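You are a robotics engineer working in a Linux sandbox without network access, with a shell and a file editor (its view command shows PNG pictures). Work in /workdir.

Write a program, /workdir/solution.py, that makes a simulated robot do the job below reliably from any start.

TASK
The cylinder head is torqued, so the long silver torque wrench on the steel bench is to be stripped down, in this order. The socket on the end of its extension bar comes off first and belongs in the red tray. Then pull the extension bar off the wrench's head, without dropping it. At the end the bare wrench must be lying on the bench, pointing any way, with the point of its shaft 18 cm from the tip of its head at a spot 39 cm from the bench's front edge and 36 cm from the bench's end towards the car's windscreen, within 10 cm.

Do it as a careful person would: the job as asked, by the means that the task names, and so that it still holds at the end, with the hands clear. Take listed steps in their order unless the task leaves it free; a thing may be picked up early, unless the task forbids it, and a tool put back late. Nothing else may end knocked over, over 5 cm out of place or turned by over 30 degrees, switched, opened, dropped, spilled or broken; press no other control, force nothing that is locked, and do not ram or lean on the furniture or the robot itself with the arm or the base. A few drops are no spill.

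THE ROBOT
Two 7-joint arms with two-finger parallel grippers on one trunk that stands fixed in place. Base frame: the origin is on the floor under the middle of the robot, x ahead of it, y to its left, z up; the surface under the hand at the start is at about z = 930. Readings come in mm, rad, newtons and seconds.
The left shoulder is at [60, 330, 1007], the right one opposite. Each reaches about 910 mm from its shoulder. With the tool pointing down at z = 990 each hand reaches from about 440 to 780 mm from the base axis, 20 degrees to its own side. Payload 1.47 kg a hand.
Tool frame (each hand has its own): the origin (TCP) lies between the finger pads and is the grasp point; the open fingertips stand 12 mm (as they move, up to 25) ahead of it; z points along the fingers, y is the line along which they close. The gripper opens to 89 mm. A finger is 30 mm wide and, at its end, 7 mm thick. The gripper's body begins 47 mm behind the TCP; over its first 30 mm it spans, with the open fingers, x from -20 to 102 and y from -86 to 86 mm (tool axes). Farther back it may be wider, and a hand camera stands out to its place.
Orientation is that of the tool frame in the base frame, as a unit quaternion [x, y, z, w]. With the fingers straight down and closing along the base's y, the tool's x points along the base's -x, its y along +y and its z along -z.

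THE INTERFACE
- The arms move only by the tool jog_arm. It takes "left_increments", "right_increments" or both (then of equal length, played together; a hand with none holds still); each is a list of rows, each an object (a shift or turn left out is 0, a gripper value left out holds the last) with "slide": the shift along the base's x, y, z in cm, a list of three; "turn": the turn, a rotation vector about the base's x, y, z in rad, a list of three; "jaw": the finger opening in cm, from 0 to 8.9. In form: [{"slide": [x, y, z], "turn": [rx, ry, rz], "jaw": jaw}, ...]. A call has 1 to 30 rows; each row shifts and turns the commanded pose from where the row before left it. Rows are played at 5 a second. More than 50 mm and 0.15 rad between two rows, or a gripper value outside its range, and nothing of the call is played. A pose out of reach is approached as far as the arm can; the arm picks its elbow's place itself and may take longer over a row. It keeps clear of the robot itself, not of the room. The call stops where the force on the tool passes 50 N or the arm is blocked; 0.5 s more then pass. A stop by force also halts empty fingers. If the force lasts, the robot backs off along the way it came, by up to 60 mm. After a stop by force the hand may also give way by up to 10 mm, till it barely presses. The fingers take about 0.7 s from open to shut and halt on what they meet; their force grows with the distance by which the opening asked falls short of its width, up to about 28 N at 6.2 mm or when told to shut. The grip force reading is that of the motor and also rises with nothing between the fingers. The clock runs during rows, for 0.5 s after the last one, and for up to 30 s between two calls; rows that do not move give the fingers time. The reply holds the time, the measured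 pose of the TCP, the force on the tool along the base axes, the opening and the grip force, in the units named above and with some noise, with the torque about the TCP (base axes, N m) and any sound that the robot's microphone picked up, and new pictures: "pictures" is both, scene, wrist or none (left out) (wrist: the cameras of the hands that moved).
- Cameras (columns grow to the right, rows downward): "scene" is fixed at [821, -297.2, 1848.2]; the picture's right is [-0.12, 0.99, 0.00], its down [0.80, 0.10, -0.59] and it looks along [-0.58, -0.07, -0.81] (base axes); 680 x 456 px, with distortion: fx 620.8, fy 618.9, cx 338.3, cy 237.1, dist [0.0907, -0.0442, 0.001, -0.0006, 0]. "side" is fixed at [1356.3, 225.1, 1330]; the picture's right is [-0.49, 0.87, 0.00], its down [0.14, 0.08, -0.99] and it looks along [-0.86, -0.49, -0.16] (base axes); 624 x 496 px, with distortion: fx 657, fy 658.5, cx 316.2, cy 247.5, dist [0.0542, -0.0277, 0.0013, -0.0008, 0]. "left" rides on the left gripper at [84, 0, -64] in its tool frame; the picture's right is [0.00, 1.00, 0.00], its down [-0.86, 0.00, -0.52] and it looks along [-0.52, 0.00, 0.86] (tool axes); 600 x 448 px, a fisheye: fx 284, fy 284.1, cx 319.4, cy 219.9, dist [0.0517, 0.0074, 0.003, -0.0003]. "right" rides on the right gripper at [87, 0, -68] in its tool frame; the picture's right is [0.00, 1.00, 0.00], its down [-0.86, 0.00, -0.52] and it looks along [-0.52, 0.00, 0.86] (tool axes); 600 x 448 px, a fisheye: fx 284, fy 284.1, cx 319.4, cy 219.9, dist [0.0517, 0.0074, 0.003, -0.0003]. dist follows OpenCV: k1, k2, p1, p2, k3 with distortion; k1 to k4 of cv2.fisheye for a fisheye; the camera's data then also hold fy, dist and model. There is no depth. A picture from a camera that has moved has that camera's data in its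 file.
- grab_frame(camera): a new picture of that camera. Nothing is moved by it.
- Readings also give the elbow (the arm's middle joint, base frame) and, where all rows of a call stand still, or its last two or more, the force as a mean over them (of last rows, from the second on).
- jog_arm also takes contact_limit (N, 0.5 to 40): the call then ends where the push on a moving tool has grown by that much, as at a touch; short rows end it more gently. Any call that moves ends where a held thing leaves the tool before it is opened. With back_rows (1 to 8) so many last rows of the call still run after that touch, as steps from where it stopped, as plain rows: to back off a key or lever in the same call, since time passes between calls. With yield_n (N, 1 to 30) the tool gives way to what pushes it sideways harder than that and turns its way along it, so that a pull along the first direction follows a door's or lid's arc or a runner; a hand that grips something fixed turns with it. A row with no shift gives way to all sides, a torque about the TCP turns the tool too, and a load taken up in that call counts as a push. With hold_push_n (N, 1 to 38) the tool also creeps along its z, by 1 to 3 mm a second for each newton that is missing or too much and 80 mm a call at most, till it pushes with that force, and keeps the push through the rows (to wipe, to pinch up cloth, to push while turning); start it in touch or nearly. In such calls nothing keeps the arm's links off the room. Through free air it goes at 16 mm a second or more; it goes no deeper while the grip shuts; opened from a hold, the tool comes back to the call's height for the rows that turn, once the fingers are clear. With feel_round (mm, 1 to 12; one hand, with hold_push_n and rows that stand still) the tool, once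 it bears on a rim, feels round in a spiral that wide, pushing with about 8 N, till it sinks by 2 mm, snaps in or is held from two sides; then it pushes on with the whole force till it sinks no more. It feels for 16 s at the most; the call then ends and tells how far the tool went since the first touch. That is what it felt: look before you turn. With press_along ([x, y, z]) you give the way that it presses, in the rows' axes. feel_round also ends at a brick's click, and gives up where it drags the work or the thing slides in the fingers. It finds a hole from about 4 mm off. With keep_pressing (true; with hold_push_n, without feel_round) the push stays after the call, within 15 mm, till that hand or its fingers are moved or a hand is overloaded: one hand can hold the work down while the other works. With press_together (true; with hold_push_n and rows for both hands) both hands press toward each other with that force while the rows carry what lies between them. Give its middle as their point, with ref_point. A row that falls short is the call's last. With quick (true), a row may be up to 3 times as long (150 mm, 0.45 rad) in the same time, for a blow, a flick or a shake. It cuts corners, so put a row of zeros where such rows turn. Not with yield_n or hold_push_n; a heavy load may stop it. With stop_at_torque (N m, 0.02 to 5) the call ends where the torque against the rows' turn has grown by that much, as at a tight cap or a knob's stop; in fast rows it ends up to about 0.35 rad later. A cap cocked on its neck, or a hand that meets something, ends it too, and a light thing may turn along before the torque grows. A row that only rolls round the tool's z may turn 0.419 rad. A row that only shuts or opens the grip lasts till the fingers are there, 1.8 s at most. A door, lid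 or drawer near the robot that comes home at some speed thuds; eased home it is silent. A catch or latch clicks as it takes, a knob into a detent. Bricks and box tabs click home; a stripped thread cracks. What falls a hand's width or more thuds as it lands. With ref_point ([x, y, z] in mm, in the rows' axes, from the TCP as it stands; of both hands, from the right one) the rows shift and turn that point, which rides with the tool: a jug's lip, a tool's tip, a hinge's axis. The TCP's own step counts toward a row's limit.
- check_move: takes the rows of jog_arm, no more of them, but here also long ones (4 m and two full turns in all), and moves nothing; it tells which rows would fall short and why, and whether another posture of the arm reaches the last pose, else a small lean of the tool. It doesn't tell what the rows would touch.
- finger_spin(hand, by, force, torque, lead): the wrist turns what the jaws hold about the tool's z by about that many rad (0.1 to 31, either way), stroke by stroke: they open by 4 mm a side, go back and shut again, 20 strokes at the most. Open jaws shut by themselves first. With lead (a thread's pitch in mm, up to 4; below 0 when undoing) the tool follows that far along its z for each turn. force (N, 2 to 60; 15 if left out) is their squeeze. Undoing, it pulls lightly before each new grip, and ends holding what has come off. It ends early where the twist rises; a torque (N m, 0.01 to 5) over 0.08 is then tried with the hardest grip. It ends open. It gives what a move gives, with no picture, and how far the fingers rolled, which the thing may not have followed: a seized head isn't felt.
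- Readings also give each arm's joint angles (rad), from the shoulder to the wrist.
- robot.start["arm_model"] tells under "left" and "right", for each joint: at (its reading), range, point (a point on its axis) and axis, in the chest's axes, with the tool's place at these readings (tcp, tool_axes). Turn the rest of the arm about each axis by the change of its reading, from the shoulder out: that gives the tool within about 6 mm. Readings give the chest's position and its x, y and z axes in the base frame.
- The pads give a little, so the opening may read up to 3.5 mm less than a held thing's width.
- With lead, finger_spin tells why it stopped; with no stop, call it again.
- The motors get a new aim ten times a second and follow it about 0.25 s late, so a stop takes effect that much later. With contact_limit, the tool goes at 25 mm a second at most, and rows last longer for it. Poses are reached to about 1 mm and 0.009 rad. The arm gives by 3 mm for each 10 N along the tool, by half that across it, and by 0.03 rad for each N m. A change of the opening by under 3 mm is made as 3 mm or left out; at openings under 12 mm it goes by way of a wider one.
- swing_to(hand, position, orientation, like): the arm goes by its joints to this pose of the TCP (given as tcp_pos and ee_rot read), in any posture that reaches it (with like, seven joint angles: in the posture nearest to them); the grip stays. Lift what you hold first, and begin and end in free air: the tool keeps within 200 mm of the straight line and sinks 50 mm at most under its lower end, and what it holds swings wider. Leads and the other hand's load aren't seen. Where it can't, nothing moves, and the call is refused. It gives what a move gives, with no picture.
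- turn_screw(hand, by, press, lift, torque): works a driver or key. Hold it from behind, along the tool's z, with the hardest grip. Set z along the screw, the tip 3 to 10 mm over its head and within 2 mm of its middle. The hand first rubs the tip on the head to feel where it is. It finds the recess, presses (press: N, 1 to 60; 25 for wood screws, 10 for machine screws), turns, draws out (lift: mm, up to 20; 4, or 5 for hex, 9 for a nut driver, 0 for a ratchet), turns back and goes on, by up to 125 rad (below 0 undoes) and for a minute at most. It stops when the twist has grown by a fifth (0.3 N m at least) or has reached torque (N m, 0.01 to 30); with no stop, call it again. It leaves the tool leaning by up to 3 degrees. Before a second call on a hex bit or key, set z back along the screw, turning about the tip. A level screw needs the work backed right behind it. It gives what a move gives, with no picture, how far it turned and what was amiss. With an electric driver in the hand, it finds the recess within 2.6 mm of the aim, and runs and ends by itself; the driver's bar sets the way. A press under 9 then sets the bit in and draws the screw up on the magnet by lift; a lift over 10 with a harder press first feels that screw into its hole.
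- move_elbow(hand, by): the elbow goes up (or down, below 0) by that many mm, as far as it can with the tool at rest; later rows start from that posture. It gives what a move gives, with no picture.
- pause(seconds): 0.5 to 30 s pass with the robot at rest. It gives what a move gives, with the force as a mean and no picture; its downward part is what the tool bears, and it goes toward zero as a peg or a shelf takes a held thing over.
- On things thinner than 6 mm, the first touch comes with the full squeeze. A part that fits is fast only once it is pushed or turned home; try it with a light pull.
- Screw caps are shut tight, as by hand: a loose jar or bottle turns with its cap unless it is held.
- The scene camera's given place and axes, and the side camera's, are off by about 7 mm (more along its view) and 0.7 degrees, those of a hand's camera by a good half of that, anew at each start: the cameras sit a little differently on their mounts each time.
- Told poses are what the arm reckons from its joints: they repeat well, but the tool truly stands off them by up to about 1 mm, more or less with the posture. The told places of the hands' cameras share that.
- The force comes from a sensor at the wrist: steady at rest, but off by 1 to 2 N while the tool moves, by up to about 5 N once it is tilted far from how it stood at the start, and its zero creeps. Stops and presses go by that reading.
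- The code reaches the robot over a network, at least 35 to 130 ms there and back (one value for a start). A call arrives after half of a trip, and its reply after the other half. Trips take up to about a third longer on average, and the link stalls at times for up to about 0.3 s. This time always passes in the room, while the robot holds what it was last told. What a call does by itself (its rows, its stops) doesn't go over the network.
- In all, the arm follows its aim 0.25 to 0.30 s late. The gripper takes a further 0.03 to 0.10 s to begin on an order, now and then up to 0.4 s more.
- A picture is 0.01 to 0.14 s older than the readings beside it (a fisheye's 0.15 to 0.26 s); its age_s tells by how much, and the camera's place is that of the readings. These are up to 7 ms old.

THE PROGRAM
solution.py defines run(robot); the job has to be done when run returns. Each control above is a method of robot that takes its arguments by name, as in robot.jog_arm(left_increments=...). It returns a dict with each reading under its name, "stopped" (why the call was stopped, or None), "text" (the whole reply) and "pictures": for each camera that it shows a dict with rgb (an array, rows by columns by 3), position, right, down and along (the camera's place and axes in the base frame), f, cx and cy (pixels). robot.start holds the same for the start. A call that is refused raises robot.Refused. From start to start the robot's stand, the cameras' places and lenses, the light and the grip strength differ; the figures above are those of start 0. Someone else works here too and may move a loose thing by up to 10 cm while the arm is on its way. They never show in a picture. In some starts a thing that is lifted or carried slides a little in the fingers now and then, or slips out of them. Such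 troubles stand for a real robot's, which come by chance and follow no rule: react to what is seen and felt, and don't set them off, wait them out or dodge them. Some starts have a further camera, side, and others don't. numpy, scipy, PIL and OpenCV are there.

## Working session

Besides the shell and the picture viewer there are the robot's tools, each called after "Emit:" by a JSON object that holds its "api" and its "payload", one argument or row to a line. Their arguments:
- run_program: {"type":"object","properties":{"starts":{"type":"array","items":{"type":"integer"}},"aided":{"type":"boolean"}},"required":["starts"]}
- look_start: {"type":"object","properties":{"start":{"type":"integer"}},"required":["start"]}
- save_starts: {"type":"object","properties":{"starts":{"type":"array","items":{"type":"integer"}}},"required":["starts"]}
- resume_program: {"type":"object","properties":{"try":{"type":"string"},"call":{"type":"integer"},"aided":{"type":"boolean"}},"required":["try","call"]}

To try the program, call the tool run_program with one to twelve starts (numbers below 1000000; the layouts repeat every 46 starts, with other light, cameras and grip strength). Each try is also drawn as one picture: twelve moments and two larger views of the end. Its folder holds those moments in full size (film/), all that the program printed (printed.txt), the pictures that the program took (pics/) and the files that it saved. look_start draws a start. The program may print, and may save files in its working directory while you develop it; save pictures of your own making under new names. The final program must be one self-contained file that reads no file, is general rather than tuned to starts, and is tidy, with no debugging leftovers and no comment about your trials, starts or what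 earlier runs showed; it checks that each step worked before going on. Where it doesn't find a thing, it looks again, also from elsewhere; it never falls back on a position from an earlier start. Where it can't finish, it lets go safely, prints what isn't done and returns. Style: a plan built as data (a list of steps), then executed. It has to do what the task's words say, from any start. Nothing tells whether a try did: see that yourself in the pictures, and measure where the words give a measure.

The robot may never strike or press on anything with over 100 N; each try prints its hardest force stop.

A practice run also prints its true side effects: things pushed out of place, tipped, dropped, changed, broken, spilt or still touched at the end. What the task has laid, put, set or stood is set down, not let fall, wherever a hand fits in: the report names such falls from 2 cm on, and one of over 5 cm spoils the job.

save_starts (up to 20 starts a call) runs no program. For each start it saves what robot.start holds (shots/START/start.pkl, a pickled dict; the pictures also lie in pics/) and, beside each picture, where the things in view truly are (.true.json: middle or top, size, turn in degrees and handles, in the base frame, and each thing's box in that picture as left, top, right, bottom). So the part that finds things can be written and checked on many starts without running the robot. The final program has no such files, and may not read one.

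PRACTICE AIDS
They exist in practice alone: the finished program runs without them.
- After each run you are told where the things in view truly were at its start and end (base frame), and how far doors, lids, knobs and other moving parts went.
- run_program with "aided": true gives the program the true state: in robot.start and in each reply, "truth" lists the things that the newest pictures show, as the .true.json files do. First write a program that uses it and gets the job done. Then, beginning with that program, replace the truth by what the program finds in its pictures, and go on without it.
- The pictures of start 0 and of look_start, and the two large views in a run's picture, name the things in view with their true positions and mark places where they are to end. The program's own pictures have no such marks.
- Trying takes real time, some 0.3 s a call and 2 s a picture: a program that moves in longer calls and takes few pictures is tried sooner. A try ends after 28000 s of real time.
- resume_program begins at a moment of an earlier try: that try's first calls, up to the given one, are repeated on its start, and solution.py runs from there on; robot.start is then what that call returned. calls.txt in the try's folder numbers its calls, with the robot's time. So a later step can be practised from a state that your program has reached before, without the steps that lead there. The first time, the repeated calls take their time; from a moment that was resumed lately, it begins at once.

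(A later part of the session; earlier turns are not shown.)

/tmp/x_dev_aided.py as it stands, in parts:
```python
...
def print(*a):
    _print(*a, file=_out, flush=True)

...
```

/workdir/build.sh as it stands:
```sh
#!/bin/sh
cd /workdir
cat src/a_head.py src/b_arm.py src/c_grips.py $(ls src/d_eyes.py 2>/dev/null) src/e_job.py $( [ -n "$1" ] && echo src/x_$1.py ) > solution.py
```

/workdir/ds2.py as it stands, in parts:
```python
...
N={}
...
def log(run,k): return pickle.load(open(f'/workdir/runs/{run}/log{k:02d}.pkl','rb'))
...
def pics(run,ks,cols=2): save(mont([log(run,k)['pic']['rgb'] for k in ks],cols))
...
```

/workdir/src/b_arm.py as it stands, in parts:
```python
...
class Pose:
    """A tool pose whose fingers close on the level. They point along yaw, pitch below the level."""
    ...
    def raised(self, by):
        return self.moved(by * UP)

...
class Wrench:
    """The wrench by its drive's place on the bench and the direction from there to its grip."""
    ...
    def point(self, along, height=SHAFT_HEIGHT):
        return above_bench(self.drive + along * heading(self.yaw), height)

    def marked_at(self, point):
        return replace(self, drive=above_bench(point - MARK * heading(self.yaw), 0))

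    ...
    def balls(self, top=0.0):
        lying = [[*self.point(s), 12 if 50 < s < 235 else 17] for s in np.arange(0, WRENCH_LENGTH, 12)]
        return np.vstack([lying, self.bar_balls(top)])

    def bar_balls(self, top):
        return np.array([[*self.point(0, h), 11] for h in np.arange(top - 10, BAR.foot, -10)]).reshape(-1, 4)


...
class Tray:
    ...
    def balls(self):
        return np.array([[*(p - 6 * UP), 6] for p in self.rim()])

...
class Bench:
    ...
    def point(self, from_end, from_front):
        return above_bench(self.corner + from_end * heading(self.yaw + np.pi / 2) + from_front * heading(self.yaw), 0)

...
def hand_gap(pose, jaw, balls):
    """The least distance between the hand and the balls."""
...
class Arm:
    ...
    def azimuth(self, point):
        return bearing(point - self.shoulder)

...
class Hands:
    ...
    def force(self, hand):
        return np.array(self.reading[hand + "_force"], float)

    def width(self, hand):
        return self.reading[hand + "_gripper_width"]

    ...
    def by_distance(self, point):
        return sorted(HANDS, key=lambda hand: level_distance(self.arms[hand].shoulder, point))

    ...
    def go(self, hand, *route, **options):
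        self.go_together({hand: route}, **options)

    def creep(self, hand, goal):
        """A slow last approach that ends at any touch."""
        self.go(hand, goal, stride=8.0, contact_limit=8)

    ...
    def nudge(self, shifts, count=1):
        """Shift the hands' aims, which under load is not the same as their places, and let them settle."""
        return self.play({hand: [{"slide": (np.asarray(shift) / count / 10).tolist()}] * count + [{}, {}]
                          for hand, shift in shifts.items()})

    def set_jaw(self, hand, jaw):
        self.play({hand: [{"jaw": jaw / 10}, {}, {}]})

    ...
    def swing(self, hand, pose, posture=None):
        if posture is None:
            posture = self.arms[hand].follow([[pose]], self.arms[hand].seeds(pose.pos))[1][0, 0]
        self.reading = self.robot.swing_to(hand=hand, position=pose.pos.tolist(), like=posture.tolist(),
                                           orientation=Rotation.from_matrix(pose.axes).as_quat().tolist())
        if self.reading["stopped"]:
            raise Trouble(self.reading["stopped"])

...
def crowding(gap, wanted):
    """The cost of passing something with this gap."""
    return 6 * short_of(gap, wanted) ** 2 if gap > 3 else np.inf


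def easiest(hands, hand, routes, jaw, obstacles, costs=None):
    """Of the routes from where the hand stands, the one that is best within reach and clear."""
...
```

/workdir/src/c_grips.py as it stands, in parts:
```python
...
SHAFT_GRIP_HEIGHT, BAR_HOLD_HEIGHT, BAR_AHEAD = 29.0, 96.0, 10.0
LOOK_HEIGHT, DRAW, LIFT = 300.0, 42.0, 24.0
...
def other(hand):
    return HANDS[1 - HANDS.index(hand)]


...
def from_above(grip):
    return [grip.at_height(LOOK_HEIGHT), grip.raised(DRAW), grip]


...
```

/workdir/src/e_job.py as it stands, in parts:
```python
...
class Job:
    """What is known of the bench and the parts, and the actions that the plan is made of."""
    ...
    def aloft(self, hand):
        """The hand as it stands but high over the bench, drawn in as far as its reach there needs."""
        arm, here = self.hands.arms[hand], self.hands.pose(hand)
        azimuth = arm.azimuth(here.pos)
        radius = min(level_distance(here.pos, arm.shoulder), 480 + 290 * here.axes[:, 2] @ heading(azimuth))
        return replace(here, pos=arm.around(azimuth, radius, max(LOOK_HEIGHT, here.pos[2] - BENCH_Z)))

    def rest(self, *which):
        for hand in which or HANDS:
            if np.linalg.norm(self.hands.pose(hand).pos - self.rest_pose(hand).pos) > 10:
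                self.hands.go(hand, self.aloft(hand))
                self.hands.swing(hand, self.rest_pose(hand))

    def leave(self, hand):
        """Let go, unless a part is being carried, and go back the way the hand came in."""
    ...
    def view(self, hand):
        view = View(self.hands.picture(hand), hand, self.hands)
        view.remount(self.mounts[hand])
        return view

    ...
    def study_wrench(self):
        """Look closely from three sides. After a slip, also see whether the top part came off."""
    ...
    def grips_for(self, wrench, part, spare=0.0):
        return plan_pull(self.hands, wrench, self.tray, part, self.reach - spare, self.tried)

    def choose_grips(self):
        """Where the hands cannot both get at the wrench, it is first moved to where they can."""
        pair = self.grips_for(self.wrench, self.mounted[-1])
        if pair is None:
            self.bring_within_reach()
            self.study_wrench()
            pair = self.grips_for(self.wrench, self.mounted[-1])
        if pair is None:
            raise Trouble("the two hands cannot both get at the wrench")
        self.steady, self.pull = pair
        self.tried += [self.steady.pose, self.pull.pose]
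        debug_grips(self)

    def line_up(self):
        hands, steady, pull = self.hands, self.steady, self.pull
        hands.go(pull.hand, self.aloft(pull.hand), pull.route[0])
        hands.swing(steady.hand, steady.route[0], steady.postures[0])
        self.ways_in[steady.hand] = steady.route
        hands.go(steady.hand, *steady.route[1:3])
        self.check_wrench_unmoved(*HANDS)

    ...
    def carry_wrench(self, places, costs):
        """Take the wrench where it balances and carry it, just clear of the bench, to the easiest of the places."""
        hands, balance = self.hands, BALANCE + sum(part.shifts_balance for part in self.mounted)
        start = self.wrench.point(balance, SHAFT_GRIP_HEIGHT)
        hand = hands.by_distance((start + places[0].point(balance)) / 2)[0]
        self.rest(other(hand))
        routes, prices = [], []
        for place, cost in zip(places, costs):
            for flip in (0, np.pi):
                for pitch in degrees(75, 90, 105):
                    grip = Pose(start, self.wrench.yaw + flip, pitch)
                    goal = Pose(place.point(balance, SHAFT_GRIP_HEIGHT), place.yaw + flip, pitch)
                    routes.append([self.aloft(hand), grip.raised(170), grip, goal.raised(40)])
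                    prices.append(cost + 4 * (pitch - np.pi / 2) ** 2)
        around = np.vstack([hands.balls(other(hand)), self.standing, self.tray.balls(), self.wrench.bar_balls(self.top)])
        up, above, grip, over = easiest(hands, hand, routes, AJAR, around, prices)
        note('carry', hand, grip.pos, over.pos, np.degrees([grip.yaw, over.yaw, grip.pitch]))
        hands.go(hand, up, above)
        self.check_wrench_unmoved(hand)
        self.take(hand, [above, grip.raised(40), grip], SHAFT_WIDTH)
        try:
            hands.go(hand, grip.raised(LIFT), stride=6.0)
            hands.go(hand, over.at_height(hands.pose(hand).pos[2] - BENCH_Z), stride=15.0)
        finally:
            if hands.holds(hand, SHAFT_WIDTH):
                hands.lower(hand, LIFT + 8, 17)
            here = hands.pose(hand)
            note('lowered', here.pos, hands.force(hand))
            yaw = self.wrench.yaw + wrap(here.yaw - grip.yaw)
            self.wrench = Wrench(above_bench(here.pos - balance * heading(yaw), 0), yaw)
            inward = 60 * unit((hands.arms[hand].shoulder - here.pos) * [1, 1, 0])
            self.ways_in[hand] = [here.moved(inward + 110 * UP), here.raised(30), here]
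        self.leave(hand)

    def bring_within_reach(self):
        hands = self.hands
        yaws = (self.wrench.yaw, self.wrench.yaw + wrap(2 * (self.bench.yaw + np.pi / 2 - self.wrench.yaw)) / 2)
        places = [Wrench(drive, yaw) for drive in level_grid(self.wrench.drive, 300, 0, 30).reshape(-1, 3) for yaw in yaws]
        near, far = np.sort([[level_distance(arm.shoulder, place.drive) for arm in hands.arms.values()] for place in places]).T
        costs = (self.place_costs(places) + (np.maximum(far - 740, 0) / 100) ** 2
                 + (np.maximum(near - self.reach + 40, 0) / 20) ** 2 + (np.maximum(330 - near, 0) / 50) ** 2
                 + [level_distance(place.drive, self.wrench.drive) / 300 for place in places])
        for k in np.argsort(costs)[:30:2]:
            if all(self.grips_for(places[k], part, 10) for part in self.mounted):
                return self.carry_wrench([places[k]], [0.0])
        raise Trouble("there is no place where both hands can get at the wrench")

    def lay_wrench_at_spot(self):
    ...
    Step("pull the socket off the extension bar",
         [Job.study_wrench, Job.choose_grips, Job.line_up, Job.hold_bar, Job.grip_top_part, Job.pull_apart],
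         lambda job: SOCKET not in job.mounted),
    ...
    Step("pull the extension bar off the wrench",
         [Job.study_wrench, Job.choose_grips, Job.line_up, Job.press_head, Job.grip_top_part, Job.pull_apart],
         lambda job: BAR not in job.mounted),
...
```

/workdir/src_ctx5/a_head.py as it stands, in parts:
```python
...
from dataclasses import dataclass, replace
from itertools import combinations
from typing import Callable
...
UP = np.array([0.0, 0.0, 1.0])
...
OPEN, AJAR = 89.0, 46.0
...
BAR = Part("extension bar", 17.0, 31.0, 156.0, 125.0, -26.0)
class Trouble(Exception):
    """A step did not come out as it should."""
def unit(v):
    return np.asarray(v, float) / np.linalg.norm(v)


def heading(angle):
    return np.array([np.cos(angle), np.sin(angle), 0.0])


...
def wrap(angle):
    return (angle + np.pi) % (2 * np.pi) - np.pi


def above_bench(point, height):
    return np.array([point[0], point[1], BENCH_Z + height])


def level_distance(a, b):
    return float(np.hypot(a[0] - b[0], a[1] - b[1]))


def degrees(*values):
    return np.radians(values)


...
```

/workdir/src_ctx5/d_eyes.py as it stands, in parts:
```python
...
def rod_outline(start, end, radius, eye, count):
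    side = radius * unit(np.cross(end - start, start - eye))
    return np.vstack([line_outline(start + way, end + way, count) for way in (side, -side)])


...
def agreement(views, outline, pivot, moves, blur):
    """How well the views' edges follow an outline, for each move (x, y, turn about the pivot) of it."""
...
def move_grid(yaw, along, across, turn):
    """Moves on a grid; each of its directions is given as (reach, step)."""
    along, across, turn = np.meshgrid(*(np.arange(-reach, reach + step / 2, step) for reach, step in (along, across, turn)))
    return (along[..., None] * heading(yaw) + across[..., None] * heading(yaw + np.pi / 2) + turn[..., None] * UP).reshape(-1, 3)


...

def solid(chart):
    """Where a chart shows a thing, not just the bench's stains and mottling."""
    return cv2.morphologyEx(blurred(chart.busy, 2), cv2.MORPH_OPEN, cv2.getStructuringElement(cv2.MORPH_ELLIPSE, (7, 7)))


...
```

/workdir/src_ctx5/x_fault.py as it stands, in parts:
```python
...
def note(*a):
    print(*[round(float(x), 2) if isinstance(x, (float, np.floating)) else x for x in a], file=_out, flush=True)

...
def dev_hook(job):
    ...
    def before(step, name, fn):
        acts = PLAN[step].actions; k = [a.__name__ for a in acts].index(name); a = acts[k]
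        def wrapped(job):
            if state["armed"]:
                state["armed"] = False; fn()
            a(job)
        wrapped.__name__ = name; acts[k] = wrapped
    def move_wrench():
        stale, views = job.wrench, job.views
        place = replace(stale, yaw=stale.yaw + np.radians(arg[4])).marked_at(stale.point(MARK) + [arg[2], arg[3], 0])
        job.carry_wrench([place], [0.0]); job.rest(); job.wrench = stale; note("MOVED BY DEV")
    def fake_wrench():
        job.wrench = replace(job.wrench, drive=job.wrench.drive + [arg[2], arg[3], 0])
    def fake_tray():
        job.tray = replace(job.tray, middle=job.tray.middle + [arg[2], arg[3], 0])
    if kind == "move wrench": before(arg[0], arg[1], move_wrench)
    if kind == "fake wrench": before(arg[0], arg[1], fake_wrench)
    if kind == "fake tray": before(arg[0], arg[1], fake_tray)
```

Emit:
{"api": "resume_program", "payload": {
  "try": "016_start6",
  "call": 114,
  "aided": true
}}

```text
start 6: the program ran to its end; ended at 219 s after 2 calls; force stops 0; side effects: none; picture: runs/018_start6/film.png
truly, at the start (base frame, mm): extension bar middle [425.0, -426.0, 1024.0], turned -135.0 degrees; socket middle [425.0, -427.0, 1091.0], turned -135.0 degrees; red tray middle [230.0, -428.0, 941.0], turned -135.0 degrees; torque wrench middle [315.0, -534.0, 956.0], turned -135.0 degrees; steel bench middle top [389.0, -672.0, 930.0], turned -135.0 degrees
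truly, at the end (base frame, mm): extension bar middle [485.0, -360.0, 1017.0], turned -125.0 degrees; socket middle [230.0, -429.0, 953.0], turned -126.0 degrees; red tray middle [230.0, -428.0, 941.0], turned -135.0 degrees; torque wrench middle [374.0, -470.0, 955.0], turned -125.0 degrees; steel bench middle top [389.0, -672.0, 930.0], turned -135.0 degrees; torque wrench grip middle [234.0, -666.0, 947.0], turned to 360.0 degrees (shut 0.0, open 2448.0); cam bearing cap middle [551.0, -629.0, 941.0], turned -126.0 degrees; cam bearing cap middle [499.0, -696.0, 941.0], turned -139.0 degrees; cam bearing cap middle [617.0, -575.0, 941.0], turned -149.0 degrees; cam bearing cap middle [436.0, -754.0, 941.0], turned -118.0 degrees; sanding block middle [735.0, -269.0, 941.0], turned -55.0 degrees
truly, parts that move: torque wrench grip turns from 0 (shut) to 2448 (open) degrees: 360 at the start, 360 to 360 on the way, 360 at the end
{'clock': 218.9, 'right_tcp_pos': [362.8, -469.8, 960.0], 'right_force': [0.3, 0.2, 0.0], 'right_ft_torque': [-0.03, 0.03, 0.0], 'right_gripper_width': 38.1}
scene extension bar [485.0, -360.0, 1017.0] -125.0 25
scene torque wrench [374.0, -471.0, 955.0] -125.0 25
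right extension bar [485.0, -360.0, 1017.0] -125.0 24
right torque wrench [374.0, -470.0, 955.0] -125.0 24
```

Emit:
{"api": "resume_program", "payload": {
  "try": "016_start6",
  "call": 116,
  "aided": true
}}

```text
start 6: the program ran to its end; ended at 222 s after 2 calls; force stops 0; side effects: none; picture: runs/019_start6/film.png
truly, at the start (base frame, mm): extension bar middle [425.0, -426.0, 1024.0], turned -135.0 degrees; socket middle [425.0, -427.0, 1091.0], turned -135.0 degrees; red tray middle [230.0, -428.0, 941.0], turned -135.0 degrees; torque wrench middle [315.0, -534.0, 956.0], turned -135.0 degrees; steel bench middle top [389.0, -672.0, 930.0], turned -135.0 degrees
truly, at the end (base frame, mm): extension bar middle [485.0, -360.0, 1017.0], turned -125.0 degrees; socket middle [230.0, -429.0, 953.0], turned -126.0 degrees; red tray middle [230.0, -428.0, 941.0], turned -135.0 degrees; torque wrench middle [374.0, -471.0, 955.0], turned -125.0 degrees; steel bench middle top [389.0, -672.0, 930.0], turned -135.0 degrees; torque wrench grip middle [234.0, -666.0, 947.0], turned to 360.0 degrees (shut 0.0, open 2448.0); cam bearing cap middle [551.0, -629.0, 941.0], turned -126.0 degrees; cam bearing cap middle [499.0, -696.0, 941.0], turned -139.0 degrees; cam bearing cap middle [436.0, -754.0, 941.0], turned -118.0 degrees; cam bearing cap middle [617.0, -575.0, 941.0], turned -149.0 degrees
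truly, parts that move: torque wrench grip turns from 0 (shut) to 2448 (open) degrees: 360 at the start, 360 to 360 on the way, 360 at the end
{'clock': 221.4, 'right_tcp_pos': [308.7, -445.9, 1070.4], 'right_force': [0.6, 0.5, -0.2], 'right_ft_torque': [-0.07, 0.07, 0.0], 'right_gripper_width': 88.9}
scene extension bar [485.0, -360.0, 1017.0] -125.0 24
scene torque wrench [374.0, -471.0, 955.0] -125.0 24
right extension bar [485.0, -360.0, 1017.0] -125.0 24
right torque wrench [374.0, -471.0, 955.0] -125.0 24
```

```bash
cd /workdir && cat > solution.py <<'EOF'
def run(robot):
    def show(tag, s):
        r = robot.grab_frame(camera="right")
        print(tag, s["right_tcp_pos"], s["right_force"], s["right_ft_torque"], s["right_gripper_width"], [(t.get("centre"), t.get("tilt")) for t in r["truth"] if t["name"] == "extension bar"])
    show("start", robot.start)
    for k in range(3):
        show("down", robot.jog_arm(right_increments=[{"slide": [0, 0, -0.15]}, {}, {}]))
    for jaw in (2.2, 2.5, 2.8, 3.8):
        show(f"jaw {jaw}", robot.jog_arm(right_increments=[{"jaw": jaw}, {}, {}, {}]))
EOF
```

```text
(no output)
```

Emit:
{"api": "resume_program", "payload": {
  "try": "016_start6",
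  "call": 113,
  "aided": true
}}

```text
start 6: the program ran to its end; ended at 228 s after 15 calls; force stops 0; side effects: none; picture: runs/020_start6/film.png
truly, at the start (base frame, mm): extension bar middle [425.0, -426.0, 1024.0], turned -135.0 degrees; socket middle [425.0, -427.0, 1091.0], turned -135.0 degrees; red tray middle [230.0, -428.0, 941.0], turned -135.0 degrees; torque wrench middle [315.0, -534.0, 956.0], turned -135.0 degrees; steel bench middle top [389.0, -672.0, 930.0], turned -135.0 degrees
truly, at the end (base frame, mm): extension bar middle [479.0, -355.0, 1017.0], turned -124.0 degrees; socket middle [230.0, -429.0, 953.0], turned -126.0 degrees; red tray middle [230.0, -428.0, 941.0], turned -135.0 degrees; torque wrench middle [370.0, -468.0, 955.0], turned -124.0 degrees; steel bench middle top [389.0, -672.0, 930.0], turned -135.0 degrees; torque wrench grip middle [233.0, -666.0, 947.0], turned to 360.0 degrees (shut 0.0, open 2448.0); cam bearing cap middle [551.0, -629.0, 941.0], turned -126.0 degrees; cam bearing cap middle [499.0, -696.0, 941.0], turned -139.0 degrees; cam bearing cap middle [617.0, -575.0, 941.0], turned -149.0 degrees; cam bearing cap middle [436.0, -754.0, 941.0], turned -118.0 degrees; sanding block middle [735.0, -269.0, 941.0], turned -55.0 degrees
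truly, parts that move: torque wrench grip turns from 0 (shut) to 2448 (open) degrees: 360 at the start, 360 to 360 on the way, 360 at the end
start [362.5, -470.9, 960.7] [0.8, 0.3, -9.7] [-0.21, 0.18, 0.02] 21.3 [([458.0, -341.0, 1024.0], 4)]
down [362.5, -470.9, 960.7] [-0.2, 0.2, -6.8] [-0.2, 0.18, 0.04] 21.3 [([458.0, -341.0, 1024.0], 4)]
down [362.5, -470.9, 960.7] [-0.2, 0.6, -3.9] [-0.2, 0.18, 0.02] 21.3 [([458.0, -341.0, 1024.0], 4)]
down [362.5, -470.9, 960.7] [-0.2, 1.6, 2.2] [-0.19, 0.18, 0.05] 21.3 [([458.0, -341.0, 1024.0], 4)]
jaw 2.2 [363.4, -471.4, 961.5] [2.4, -1.2, 0.9] [-0.08, 0.01, 0.03] 22.0 [([479.0, -355.0, 1017.0], 24)]
jaw 2.5 [362.3, -470.7, 960.3] [2.0, -0.7, 1.1] [-0.07, 0.04, 0.03] 25.2 [([479.0, -355.0, 1017.0], 24)]
jaw 2.8 [362.0, -470.4, 959.9] [0.4, 0.2, 0.0] [-0.03, 0.05, 0.01] 28.3 [([479.0, -355.0, 1017.0], 24)]
jaw 3.8 [362.0, -470.5, 959.9] [0.4, 0.2, 0.0] [-0.04, 0.05, 0.01] 37.4 [([479.0, -355.0, 1017.0], 24)]
```

```bash
cd /workdir && for s in 4 2; do echo == $s; grep -v "pic " runs/016_start$s/dev.txt | cut -c1-250 | grep -E "grips|REPLY|carry|wrench 0|MOVED.*bar"; done; grep -h "MOVED.*bar" runs/016_start{0,1,7}/dev.txt
```

```text
== 4
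wrench 0.36 [356.45 492.41] -45.2
wrench 0.53 [355.53 495.08] -45.94
-- 40 choose_grips
grips right [22.  9.] 0.24 left [60. 90.] 0.0
carry left [463.31 383.69 959.  ] [523.31 453.69 999.  ] [314.06 314.06  90.  ]
   MOVED 83.2 extension bar [355.0, 495.0, 1024.0] -> [416.0, 567.0, 1024.0] -46.0 1
wrench 0.53 [416.75 565.22] -46.13
-- 111 choose_grips
carry left [524.17 453.48 959.  ] [406.36 425.62 999.  ] [313.87 315.    90.  ]
   MOVED 145.0 extension bar [416.0, 567.0, 1024.0] -> [296.0, 537.0, 1024.0] -45.0 1
wrench 0.52 [297.3  535.84] -45.71
grips right [17.  4.] 1.38 left [75. 90.] 0.0
   REPLY 166 ['right hand out of reach, approached as far as the arm can: row 23 (row 23: the arm would meet the other arm; short by 4.0 mm and 0.0 rad)'] {'right': (array([ 259.6,  317.6, 1075.5]), 88.8)}
wrench 0.52 [296.69 535.97] -45.2
-- 196 choose_grips
grips right [17.  4.] 2.37 left [30. 90.] 0.0
   REPLY 216 ['right hand out of reach, approached as far as the arm can: row 5 (row 5: the arm would meet the other arm; short by 7.0 mm and 0.0 rad)'] {'right': (array([ 297.1,  511.4, 1027.9]), 46.4)}
   REPLY 232 ['stopped in row 3 (right hand): the held thing left the tool; the commanded pose is now the measured one'] {'left': (array([ 296.1,  536.5, 1119. ]), 23.2), 'right': (array([300.4, 509.2, 997. ]), 0.0)}
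   REPLY 250 ["stopped in row 11 (left hand): the force on the tool changed by as much as was asked; the commanded pose now lies on the row's line, as far along as the tool got"] {'left': (array([358.1, 300.2, 968.3]), 23.2)}
wrench 0.47 [297.97 540.72] -45.77
-- 274 choose_grips
grips right [18. 26.] 1.44 left [ 60. 102.] 0.02
   REPLY 299 ["stopped in row 8 (right hand): the force on the tool changed by as much as was asked; the commanded pose now lies on the row's line, as far along as the tool got"] {'right': (array([324.2, 498.3, 984.3]), 0.0)}
   REPLY 326 ["stopped in row 12 (left hand): the force on the tool changed by as much as was asked; the commanded pose now lies on the row's line, as far along as the tool got"] {'left': (array([ 178.3,  601. , 1024.4]), 16.4)}
   MOVED 337.4 extension bar [299.0, 543.0, 1024.0] -> [177.0, 604.0, 992.0] -21.0 0
wrench 0.49 [297.55 540.32] -45.6
carry left [429.09 406.   959.  ] [602.27 413.48 999.  ] [314.4 302.4  90. ]
wrench 0.52 [503.13 572.58] -58.22
== 2
wrench 0.47 [601.5  48. ] -90.11
wrench 0.48 [603.03  49.  ] -90.34
-- 41 choose_grips
grips right [28.  4.] 0.23 left [-60.  50.] 0.24
carry right [ 602.1  -105.99  959.  ] [693.46 -66.24 999.  ] [269.66 249.66 105.  ]
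   MOVED 91.3 extension bar [601.0, 49.0, 1024.0] -> [748.0, 77.0, 1024.0] -110.0 1
wrench 0.47 [746.97  77.92] -110.11
-- 114 choose_grips
wrench 0.49 [748.43  77.39] -110.52
-- 137 choose_grips
wrench 0.49 [747.91  77.6 ] -110.52
-- 162 choose_grips
wrench 0.48 [748.95  77.76] -110.52
-- 186 choose_grips
   MOVED 168.2 extension bar [425.0, -427.0, 1024.0] -> [442.0, -550.0, 1024.0] -150.0 1
   MOVED 230.2 extension bar [442.0, -550.0, 1024.0] -> [444.0, -403.0, 1024.0] -135.0 1
   MOVED 303.6 extension bar [444.0, -403.0, 1024.0] -> [505.0, -283.0, 992.0] -116.0 0
   MOVED 165.1 extension bar [357.0, 498.0, 1024.0] -> [421.0, 454.0, 1024.0] -29.0 1
   MOVED 259.9 extension bar [421.0, 454.0, 1024.0] -> [300.0, 515.0, 992.0] -10.0 0
   MOVED 81.0 extension bar [355.0, 495.0, 1024.0] -> [338.0, 594.0, 1024.0] -55.0 1
   MOVED 144.0 extension bar [338.0, 594.0, 1024.0] -> [370.0, 506.0, 1024.0] -56.0 1
   MOVED 300.5 extension bar [370.0, 506.0, 1024.0] -> [250.0, 446.0, 992.0] -55.0 0
```

```bash
cd /workdir && python - <<'EOF'
def sub(path, old, new):
    t=open(path).read(); assert t.count(old)==1,(path,old,t.count(old)); open(path,'w').write(t.replace(old,new))
sub('src/b_arm.py','''    def marked_at(self, point):''','''    def on_bar(self, height, lean):
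        """A point of the bar, with the wrench rolled by lean to its left."""
        return self.point(0) + (height - SHAFT_HEIGHT) * (np.cos(lean) * UP + np.sin(lean) * heading(self.yaw + np.pi / 2))

    def marked_at(self, point):''') if 'def marked_at' in open('src/b_arm.py').read() else None
EOF
grep -n "def marked_at\|def on_bar" src/*.py
```

```text
src/b_arm.py:50:    def on_bar(self, height, lean):
src/b_arm.py:54:    def marked_at(self, point):
```

```bash
cd /workdir && python - <<'EOF'
def sub(path, old, new):
    t=open(path).read(); assert t.count(old)==1,(path,old,t.count(old)); open(path,'w').write(t.replace(old,new))
sub('src/d_eyes.py','''def solid(chart):''','''def bar_lean(views, wrench):
    """The wrench balances on its head. This tells how far it has rolled to its left."""
    def fit(lean):
        start, end = wrench.on_bar(63, lean), wrench.on_bar(140, lean)
        return agreement(views, lambda eye: rod_outline(start, end, BAR.width / 2, eye, 12), wrench.drive,
                         move_grid(wrench.yaw, (2, 1), (4, 1), (0, 1)), 0.5).max()

    note('leans', np.round([fit(lean) for lean in np.radians(np.arange(-36, 37, 3))], 2))
    return max(np.radians(np.arange(-36, 37, 3)), key=fit)


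def solid(chart):''')
sub('src/e_job.py','''    def choose_grips(self):
        """Where the hands cannot both get at the wrench, it is first moved to where they can."""
        pair = self.grips_for(self.wrench, self.mounted[-1])
        if pair is None:
            self.bring_within_reach()
            self.study_wrench()
            pair = self.grips_for(self.wrench, self.mounted[-1])
        if pair is None:
''','''    def set_upright(self):
        """If the wrench has rolled aside, push its top part back upright and lift it straight."""
        hands, part, wrench, lean = self.hands, self.mounted[-1], self.wrench, bar_lean(self.views, self.wrench)
        if abs(lean) < 0.2:
            return
        hand = hands.by_distance(wrench.drive)[0]
        leaning, upright = wrench.on_bar(part.held_at, lean), wrench.on_bar(part.held_at, -0.15 * lean)
        routes = [[self.aloft(hand), *from_above(Pose(leaning, yaw, pitch)), Pose(upright, yaw, pitch)]
                  for yaw in (wrench.yaw, wrench.yaw + np.pi) for pitch in degrees(50, 63, 76, 90, 104, 117, 130)]
        up, look, over, around, grip = easiest(hands, hand, routes, OPEN, hands.balls(other(hand)))
        hands.go(hand, up, look, over)
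        self.ways_in[hand] = [look, grip.raised(DRAW), grip]
        hands.creep(hand, around)
        hands.go(hand, grip, jaw=part.width + 20, stride=4.0)
        hands.set_jaw(hand, 0)
        note('upright', hands.width(hand), hands.force(hand))
        for lift in (10, -10):
            hands.nudge({hand: lift * UP}, 4)
            note('upright', hands.width(hand), hands.force(hand))
        self.leave(hand)
        self.study_wrench()
        if abs(bar_lean(self.views, self.wrench)) > 0.2:
            raise Trouble("the bar still leans")

    def choose_grips(self):
        pair = self.grips_for(self.wrench, self.mounted[-1])
        if pair is None:
''')
sub('src/e_job.py','''        hands.go(pull.hand, self.aloft(pull.hand), pull.route[0])
        hands.swing(''','''        self.rest(steady.hand)
        hands.go(pull.hand, self.aloft(pull.hand), pull.route[0])
        hands.swing(''')
sub('src/e_job.py','''        routes, prices = [], []
        for place, cost in zip(places, costs):
            for flip in (0, np.pi):
                for pitch in degrees(75, 90, 105):
                    grip = Pose(start, self.wrench.yaw + flip, pitch)
                    goal = Pose(place.point(balance, SHAFT_GRIP_HEIGHT), place.yaw + flip, pitch)
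                    routes.append([self.aloft(hand), grip.raised(170), grip, goal.raised(40)])
                    prices.append(cost + 4 * (pitch - np.pi / 2) ** 2)
        around = np.vstack([hands.balls(other(hand)), self.standing, self.tray.balls(), self.wrench.bar_balls(self.top)])
        up, above, grip, over = easiest(hands, hand, routes, AJAR, around, prices)
''','''        arm, around = hands.arms[hand], np.vstack([hands.balls(other(hand)), self.standing, self.tray.balls()])
        near = arm.around(arm.azimuth(start), min(level_distance(start, arm.shoulder), 600), max(200, self.top + 55))
        routes, prices = [], []
        for flip, pitch in product((0, np.pi), degrees(75, 90, 105)):
            grip = Pose(start, self.wrench.yaw + flip, pitch)
            gap = hand_gap(grip, AJAR, np.vstack([around, self.wrench.bar_balls(self.top)]))
            for place, cost in zip(places, costs):
                goal = Pose(place.point(balance, SHAFT_GRIP_HEIGHT), place.yaw + flip, pitch)
                routes.append([self.aloft(hand), replace(grip, pos=near), grip.raised(40), grip, goal.raised(40)])
                prices.append(cost + 4 * (pitch - np.pi / 2) ** 2 + crowding(gap, 25))
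        up, above, _, grip, over = easiest(hands, hand, routes, AJAR, around, prices)
''')
sub('src/e_job.py','''            inward = 60 * unit((hands.arms[hand].shoulder - here.pos) * [1, 1, 0])
''','''            inward = -60 * heading(arm.azimuth(here.pos))
''')
sub('src/e_job.py','''        hands = self.hands
        yaws = (self.wrench.yaw, self.wrench.yaw + wrap(2 * (self.bench.yaw + np.pi / 2 - self.wrench.yaw)) / 2)
''','''        """If the hands cannot both get at the wrench, move it to where they can."""
        if self.grips_for(self.wrench, self.mounted[-1]):
            return
        hands = self.hands
        yaws = (self.wrench.yaw, self.wrench.yaw + wrap(2 * (self.bench.yaw + np.pi / 2 - self.wrench.yaw)) / 2)
''')
sub('src/e_job.py','''        for k in np.argsort(costs)[:30:2]:
            if all(self.grips_for(places[k], part, 10) for part in self.mounted):
                return self.carry_wrench([places[k]], [0.0])
        raise Trouble("there is no place where both hands can get at the wrench")
''','''        fit = {}
        for k in np.argsort(costs)[:40:2]:
            pairs = [self.grips_for(places[k], part, 10) for part in self.mounted]
            if all(pairs):
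                fit[k] = costs[k] + sum(grip.cost for pair in pairs for grip in pair)
            if len(fit) == 6:
                break
        if not fit:
            raise Trouble("there is no place where both hands can get at the wrench")
        note('places', [(places[k].drive[:2], round(c, 2)) for k, c in fit.items()])
        self.carry_wrench([places[k] for k in fit], list(fit.values()))
        self.study_wrench()
''')
sub('src/e_job.py','''[Job.study_wrench, Job.choose_grips, Job.line_up, Job.hold_bar, Job.grip_top_part, Job.pull_apart],''',
'''[Job.study_wrench, Job.bring_within_reach, Job.set_upright, Job.choose_grips, Job.line_up,
          Job.hold_bar, Job.grip_top_part, Job.pull_apart],''')
sub('src/e_job.py','''[Job.study_wrench, Job.choose_grips, Job.line_up, Job.press_head, Job.grip_top_part, Job.pull_apart],''',
'''[Job.study_wrench, Job.bring_within_reach, Job.set_upright, Job.choose_grips, Job.line_up,
          Job.press_head, Job.grip_top_part, Job.pull_apart],''')
sub('src/a_head.py','import combinations','import combinations, product')
sub('src/x_fault.py','''    if kind == "move wrench":''','''    def tip_wrench():
        w, part = job.wrench, job.mounted[-1]; hand = hands.by_distance(w.drive)[0]
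        routes = [[job.aloft(hand), *from_above(Pose(w.on_bar(part.held_at, 0), yaw, pitch)), Pose(w.on_bar(part.held_at, arg[2]), yaw, pitch)]
                  for yaw in (w.yaw, w.yaw + np.pi) for pitch in degrees(50, 63, 76, 90, 104, 117, 130)]
        up, look, over, grip, aside = easiest(hands, hand, routes, OPEN, hands.balls(other(hand)))
        hands.go(hand, up, look, over); hands.go(hand, grip, stride=10.); hands.set_jaw(hand, part.width + 8); hands.go(hand, aside, stride=3.)
        hands.set_jaw(hand, OPEN); hands.go(hand, aside.raised(50), look); note("TIPPED BY DEV")
    if kind == "tip wrench": before(arg[0], arg[1], tip_wrench)
    if kind == "move wrench":''')
EOF
./build.sh dev; cat > t_lean.py <<'EOF'
import numpy as np, re, sys, glob
from ds2 import S, log, view, N
np.set_printoptions(precision=2,suppress=True,linewidth=220)
for run in sys.argv[1:]:
    L=open(f'/workdir/runs/{run}/dev.txt').read().split('\n'); pics=[]; act=None
    for l in L:
        m=re.match(r'\s+pic (\d+)',l)
        if m: pics.append(int(m[1]))
        m=re.match(r'wrench ([\d.]+) \[\s*([-\d.]+)\s+([-\d.]+)\s*\] ([-\d.]+)',l)
        if m and len(pics)>6:
            lg=log(run,pics[-1])
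            if lg['stack']==0: continue
            try: mounts=log(run,pics[-1]+1)['mounts']
            except Exception: continue
            vs=[view(run,k,mounts) for k in pics[-3:]]
            w=S.Wrench(S.above_bench([float(m[2]),float(m[3])],0),np.radians(float(m[4])))
            lean=S.bar_lean(vs,w); sc=N['leans'][0]
            print(run,pics[-1],'true',lg['truth']['extension bar'].get('tilt'),'found',round(np.degrees(lean)),'best',sc.max(),'upright',sc[11:14].max(),'far',max(sc[:8].max(),sc[-8:].max()))
EOF
python t_lean.py 016_start6 016_start0 016_start1 016_start2 016_start4 016_start8 015_start1 015_start5
```

```text
016_start6 8 true 1 found 0 best 0.57 upright 0.57 far -0.0
016_start6 14 true 1 found -3 best 0.52 upright 0.52 far 0.06
016_start6 21 true 1 found 0 best 0.64 upright 0.64 far 0.01
016_start6 25 true 24 found 24 best 0.59 upright 0.13 far 0.59
016_start6 30 true 24 found 24 best 0.6 upright 0.12 far 0.6
016_start6 35 true 24 found 24 best 0.57 upright 0.14 far 0.57
016_start6 40 true 24 found 24 best 0.57 upright 0.11 far 0.57
016_start6 44 true 24 found 24 best 0.55 upright 0.15 far 0.55
016_start6 49 true 24 found 24 best 0.61 upright 0.11 far 0.61
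016_start6 53 true 24 found 24 best 0.64 upright 0.16 far 0.64
016_start0 8 true 1 found 0 best 0.56 upright 0.56 far 0.01
016_start0 15 true 1 found 0 best 0.6 upright 0.6 far -0.01
016_start0 21 true 1 found -3 best 0.42 upright 0.42 far 0.16
016_start0 25 true 1 found 0 best 0.59 upright 0.59 far 0.04
016_start1 8 true 1 found 0 best 0.51 upright 0.51 far 0.03
016_start1 15 true 1 found 0 best 0.57 upright 0.57 far 0.01
016_start1 21 true 1 found 0 best 0.34 upright 0.34 far 0.03
016_start2 8 true 1 found 0 best 0.36 upright 0.36 far 0.15
016_start2 14 true 1 found 0 best 0.55 upright 0.55 far 0.19
016_start2 17 true 1 found 0 best 0.49 upright 0.49 far 0.17
016_start2 20 true 1 found 0 best 0.53 upright 0.53 far 0.19
016_start4 8 true 1 found 0 best 0.54 upright 0.54 far 0.02
016_start4 14 true 1 found -3 best 0.56 upright 0.56 far 0.23
016_start4 18 true 1 found 0 best 0.51 upright 0.51 far 0.02
016_start4 21 true 1 found 0 best 0.54 upright 0.54 far 0.03
016_start4 28 true 1 found 0 best 0.59 upright 0.59 far 0.02
016_start8 8 true 1 found 0 best 0.34 upright 0.34 far 0.1
016_start8 15 true 1 found 0 best 0.52 upright 0.52 far 0.01
015_start1 8 true 1 found 3 best 0.53 upright 0.53 far 0.06
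015_start1 25 true 1 found 0 best 0.55 upright 0.55 far 0.01
015_start5 8 true 1 found 0 best 0.37 upright 0.37 far 0.11
015_start5 15 true 1 found 0 best 0.47 upright 0.47 far 0.09
015_start5 21 true 1 found 0 best 0.33 upright 0.33 far 0.11
```

```bash
cd /workdir && ls runs | cut -c1-3 | uniq -c | tr '\n' ' '; python t_lean.py $(ls -d runs/009_* runs/01[0-4]_* | xargs -n1 basename) 2>&1 | awk '{print $1,$2,$4,$6,$8,$10,$12, $10-$12}' | sort -k8 -g | head -12; cat > faults.txt <<'EOF'
{0:("tip wrench",1,"study_wrench",0.3),1:("tip wrench",1,"study_wrench",-0.3),2:("tip wrench",3,"study_wrench",0.3),
 3:("tip wrench",3,"study_wrench",-0.3),4:("tip wrench",3,"line_up",0.3),8:("tip wrench",1,"line_up",-0.3),
 5:("move wrench",1,"line_up",20,95,20),6:("move wrench",1,"line_up",50,-80,10),7:("move wrench",1,"line_up",60,70,0),
 9:("move wrench",1,"line_up",80,50,0),11:("move wrench",1,"line_up",90,40,-20),10:("move wrench",3,"line_up",-80,-10,0)}
EOF
./build.sh fault
```

```text
      1 003       1 004       3 005       1 006       3 007      12 008       1 009       1 010       3 011      12 012       6 013      12 014      12 015      12 016       1 017       1 018       1 019       1 020 File "/workdir/t_lean.py", 18, <module>    0
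KeyError: 'extension      0
Traceback (most call     0
print(run,pics[-1],'true',lg['truth']['extension bar'].get('tilt'),'found',round(np.degrees(lean)),'best',sc.max(),'upright',sc[11:14].max(),'far',max(sc[:8].max(),sc[-8:].max()))      0
~~~~~~~~~~~^^^^^^^^^^^^^^^^^       0
```

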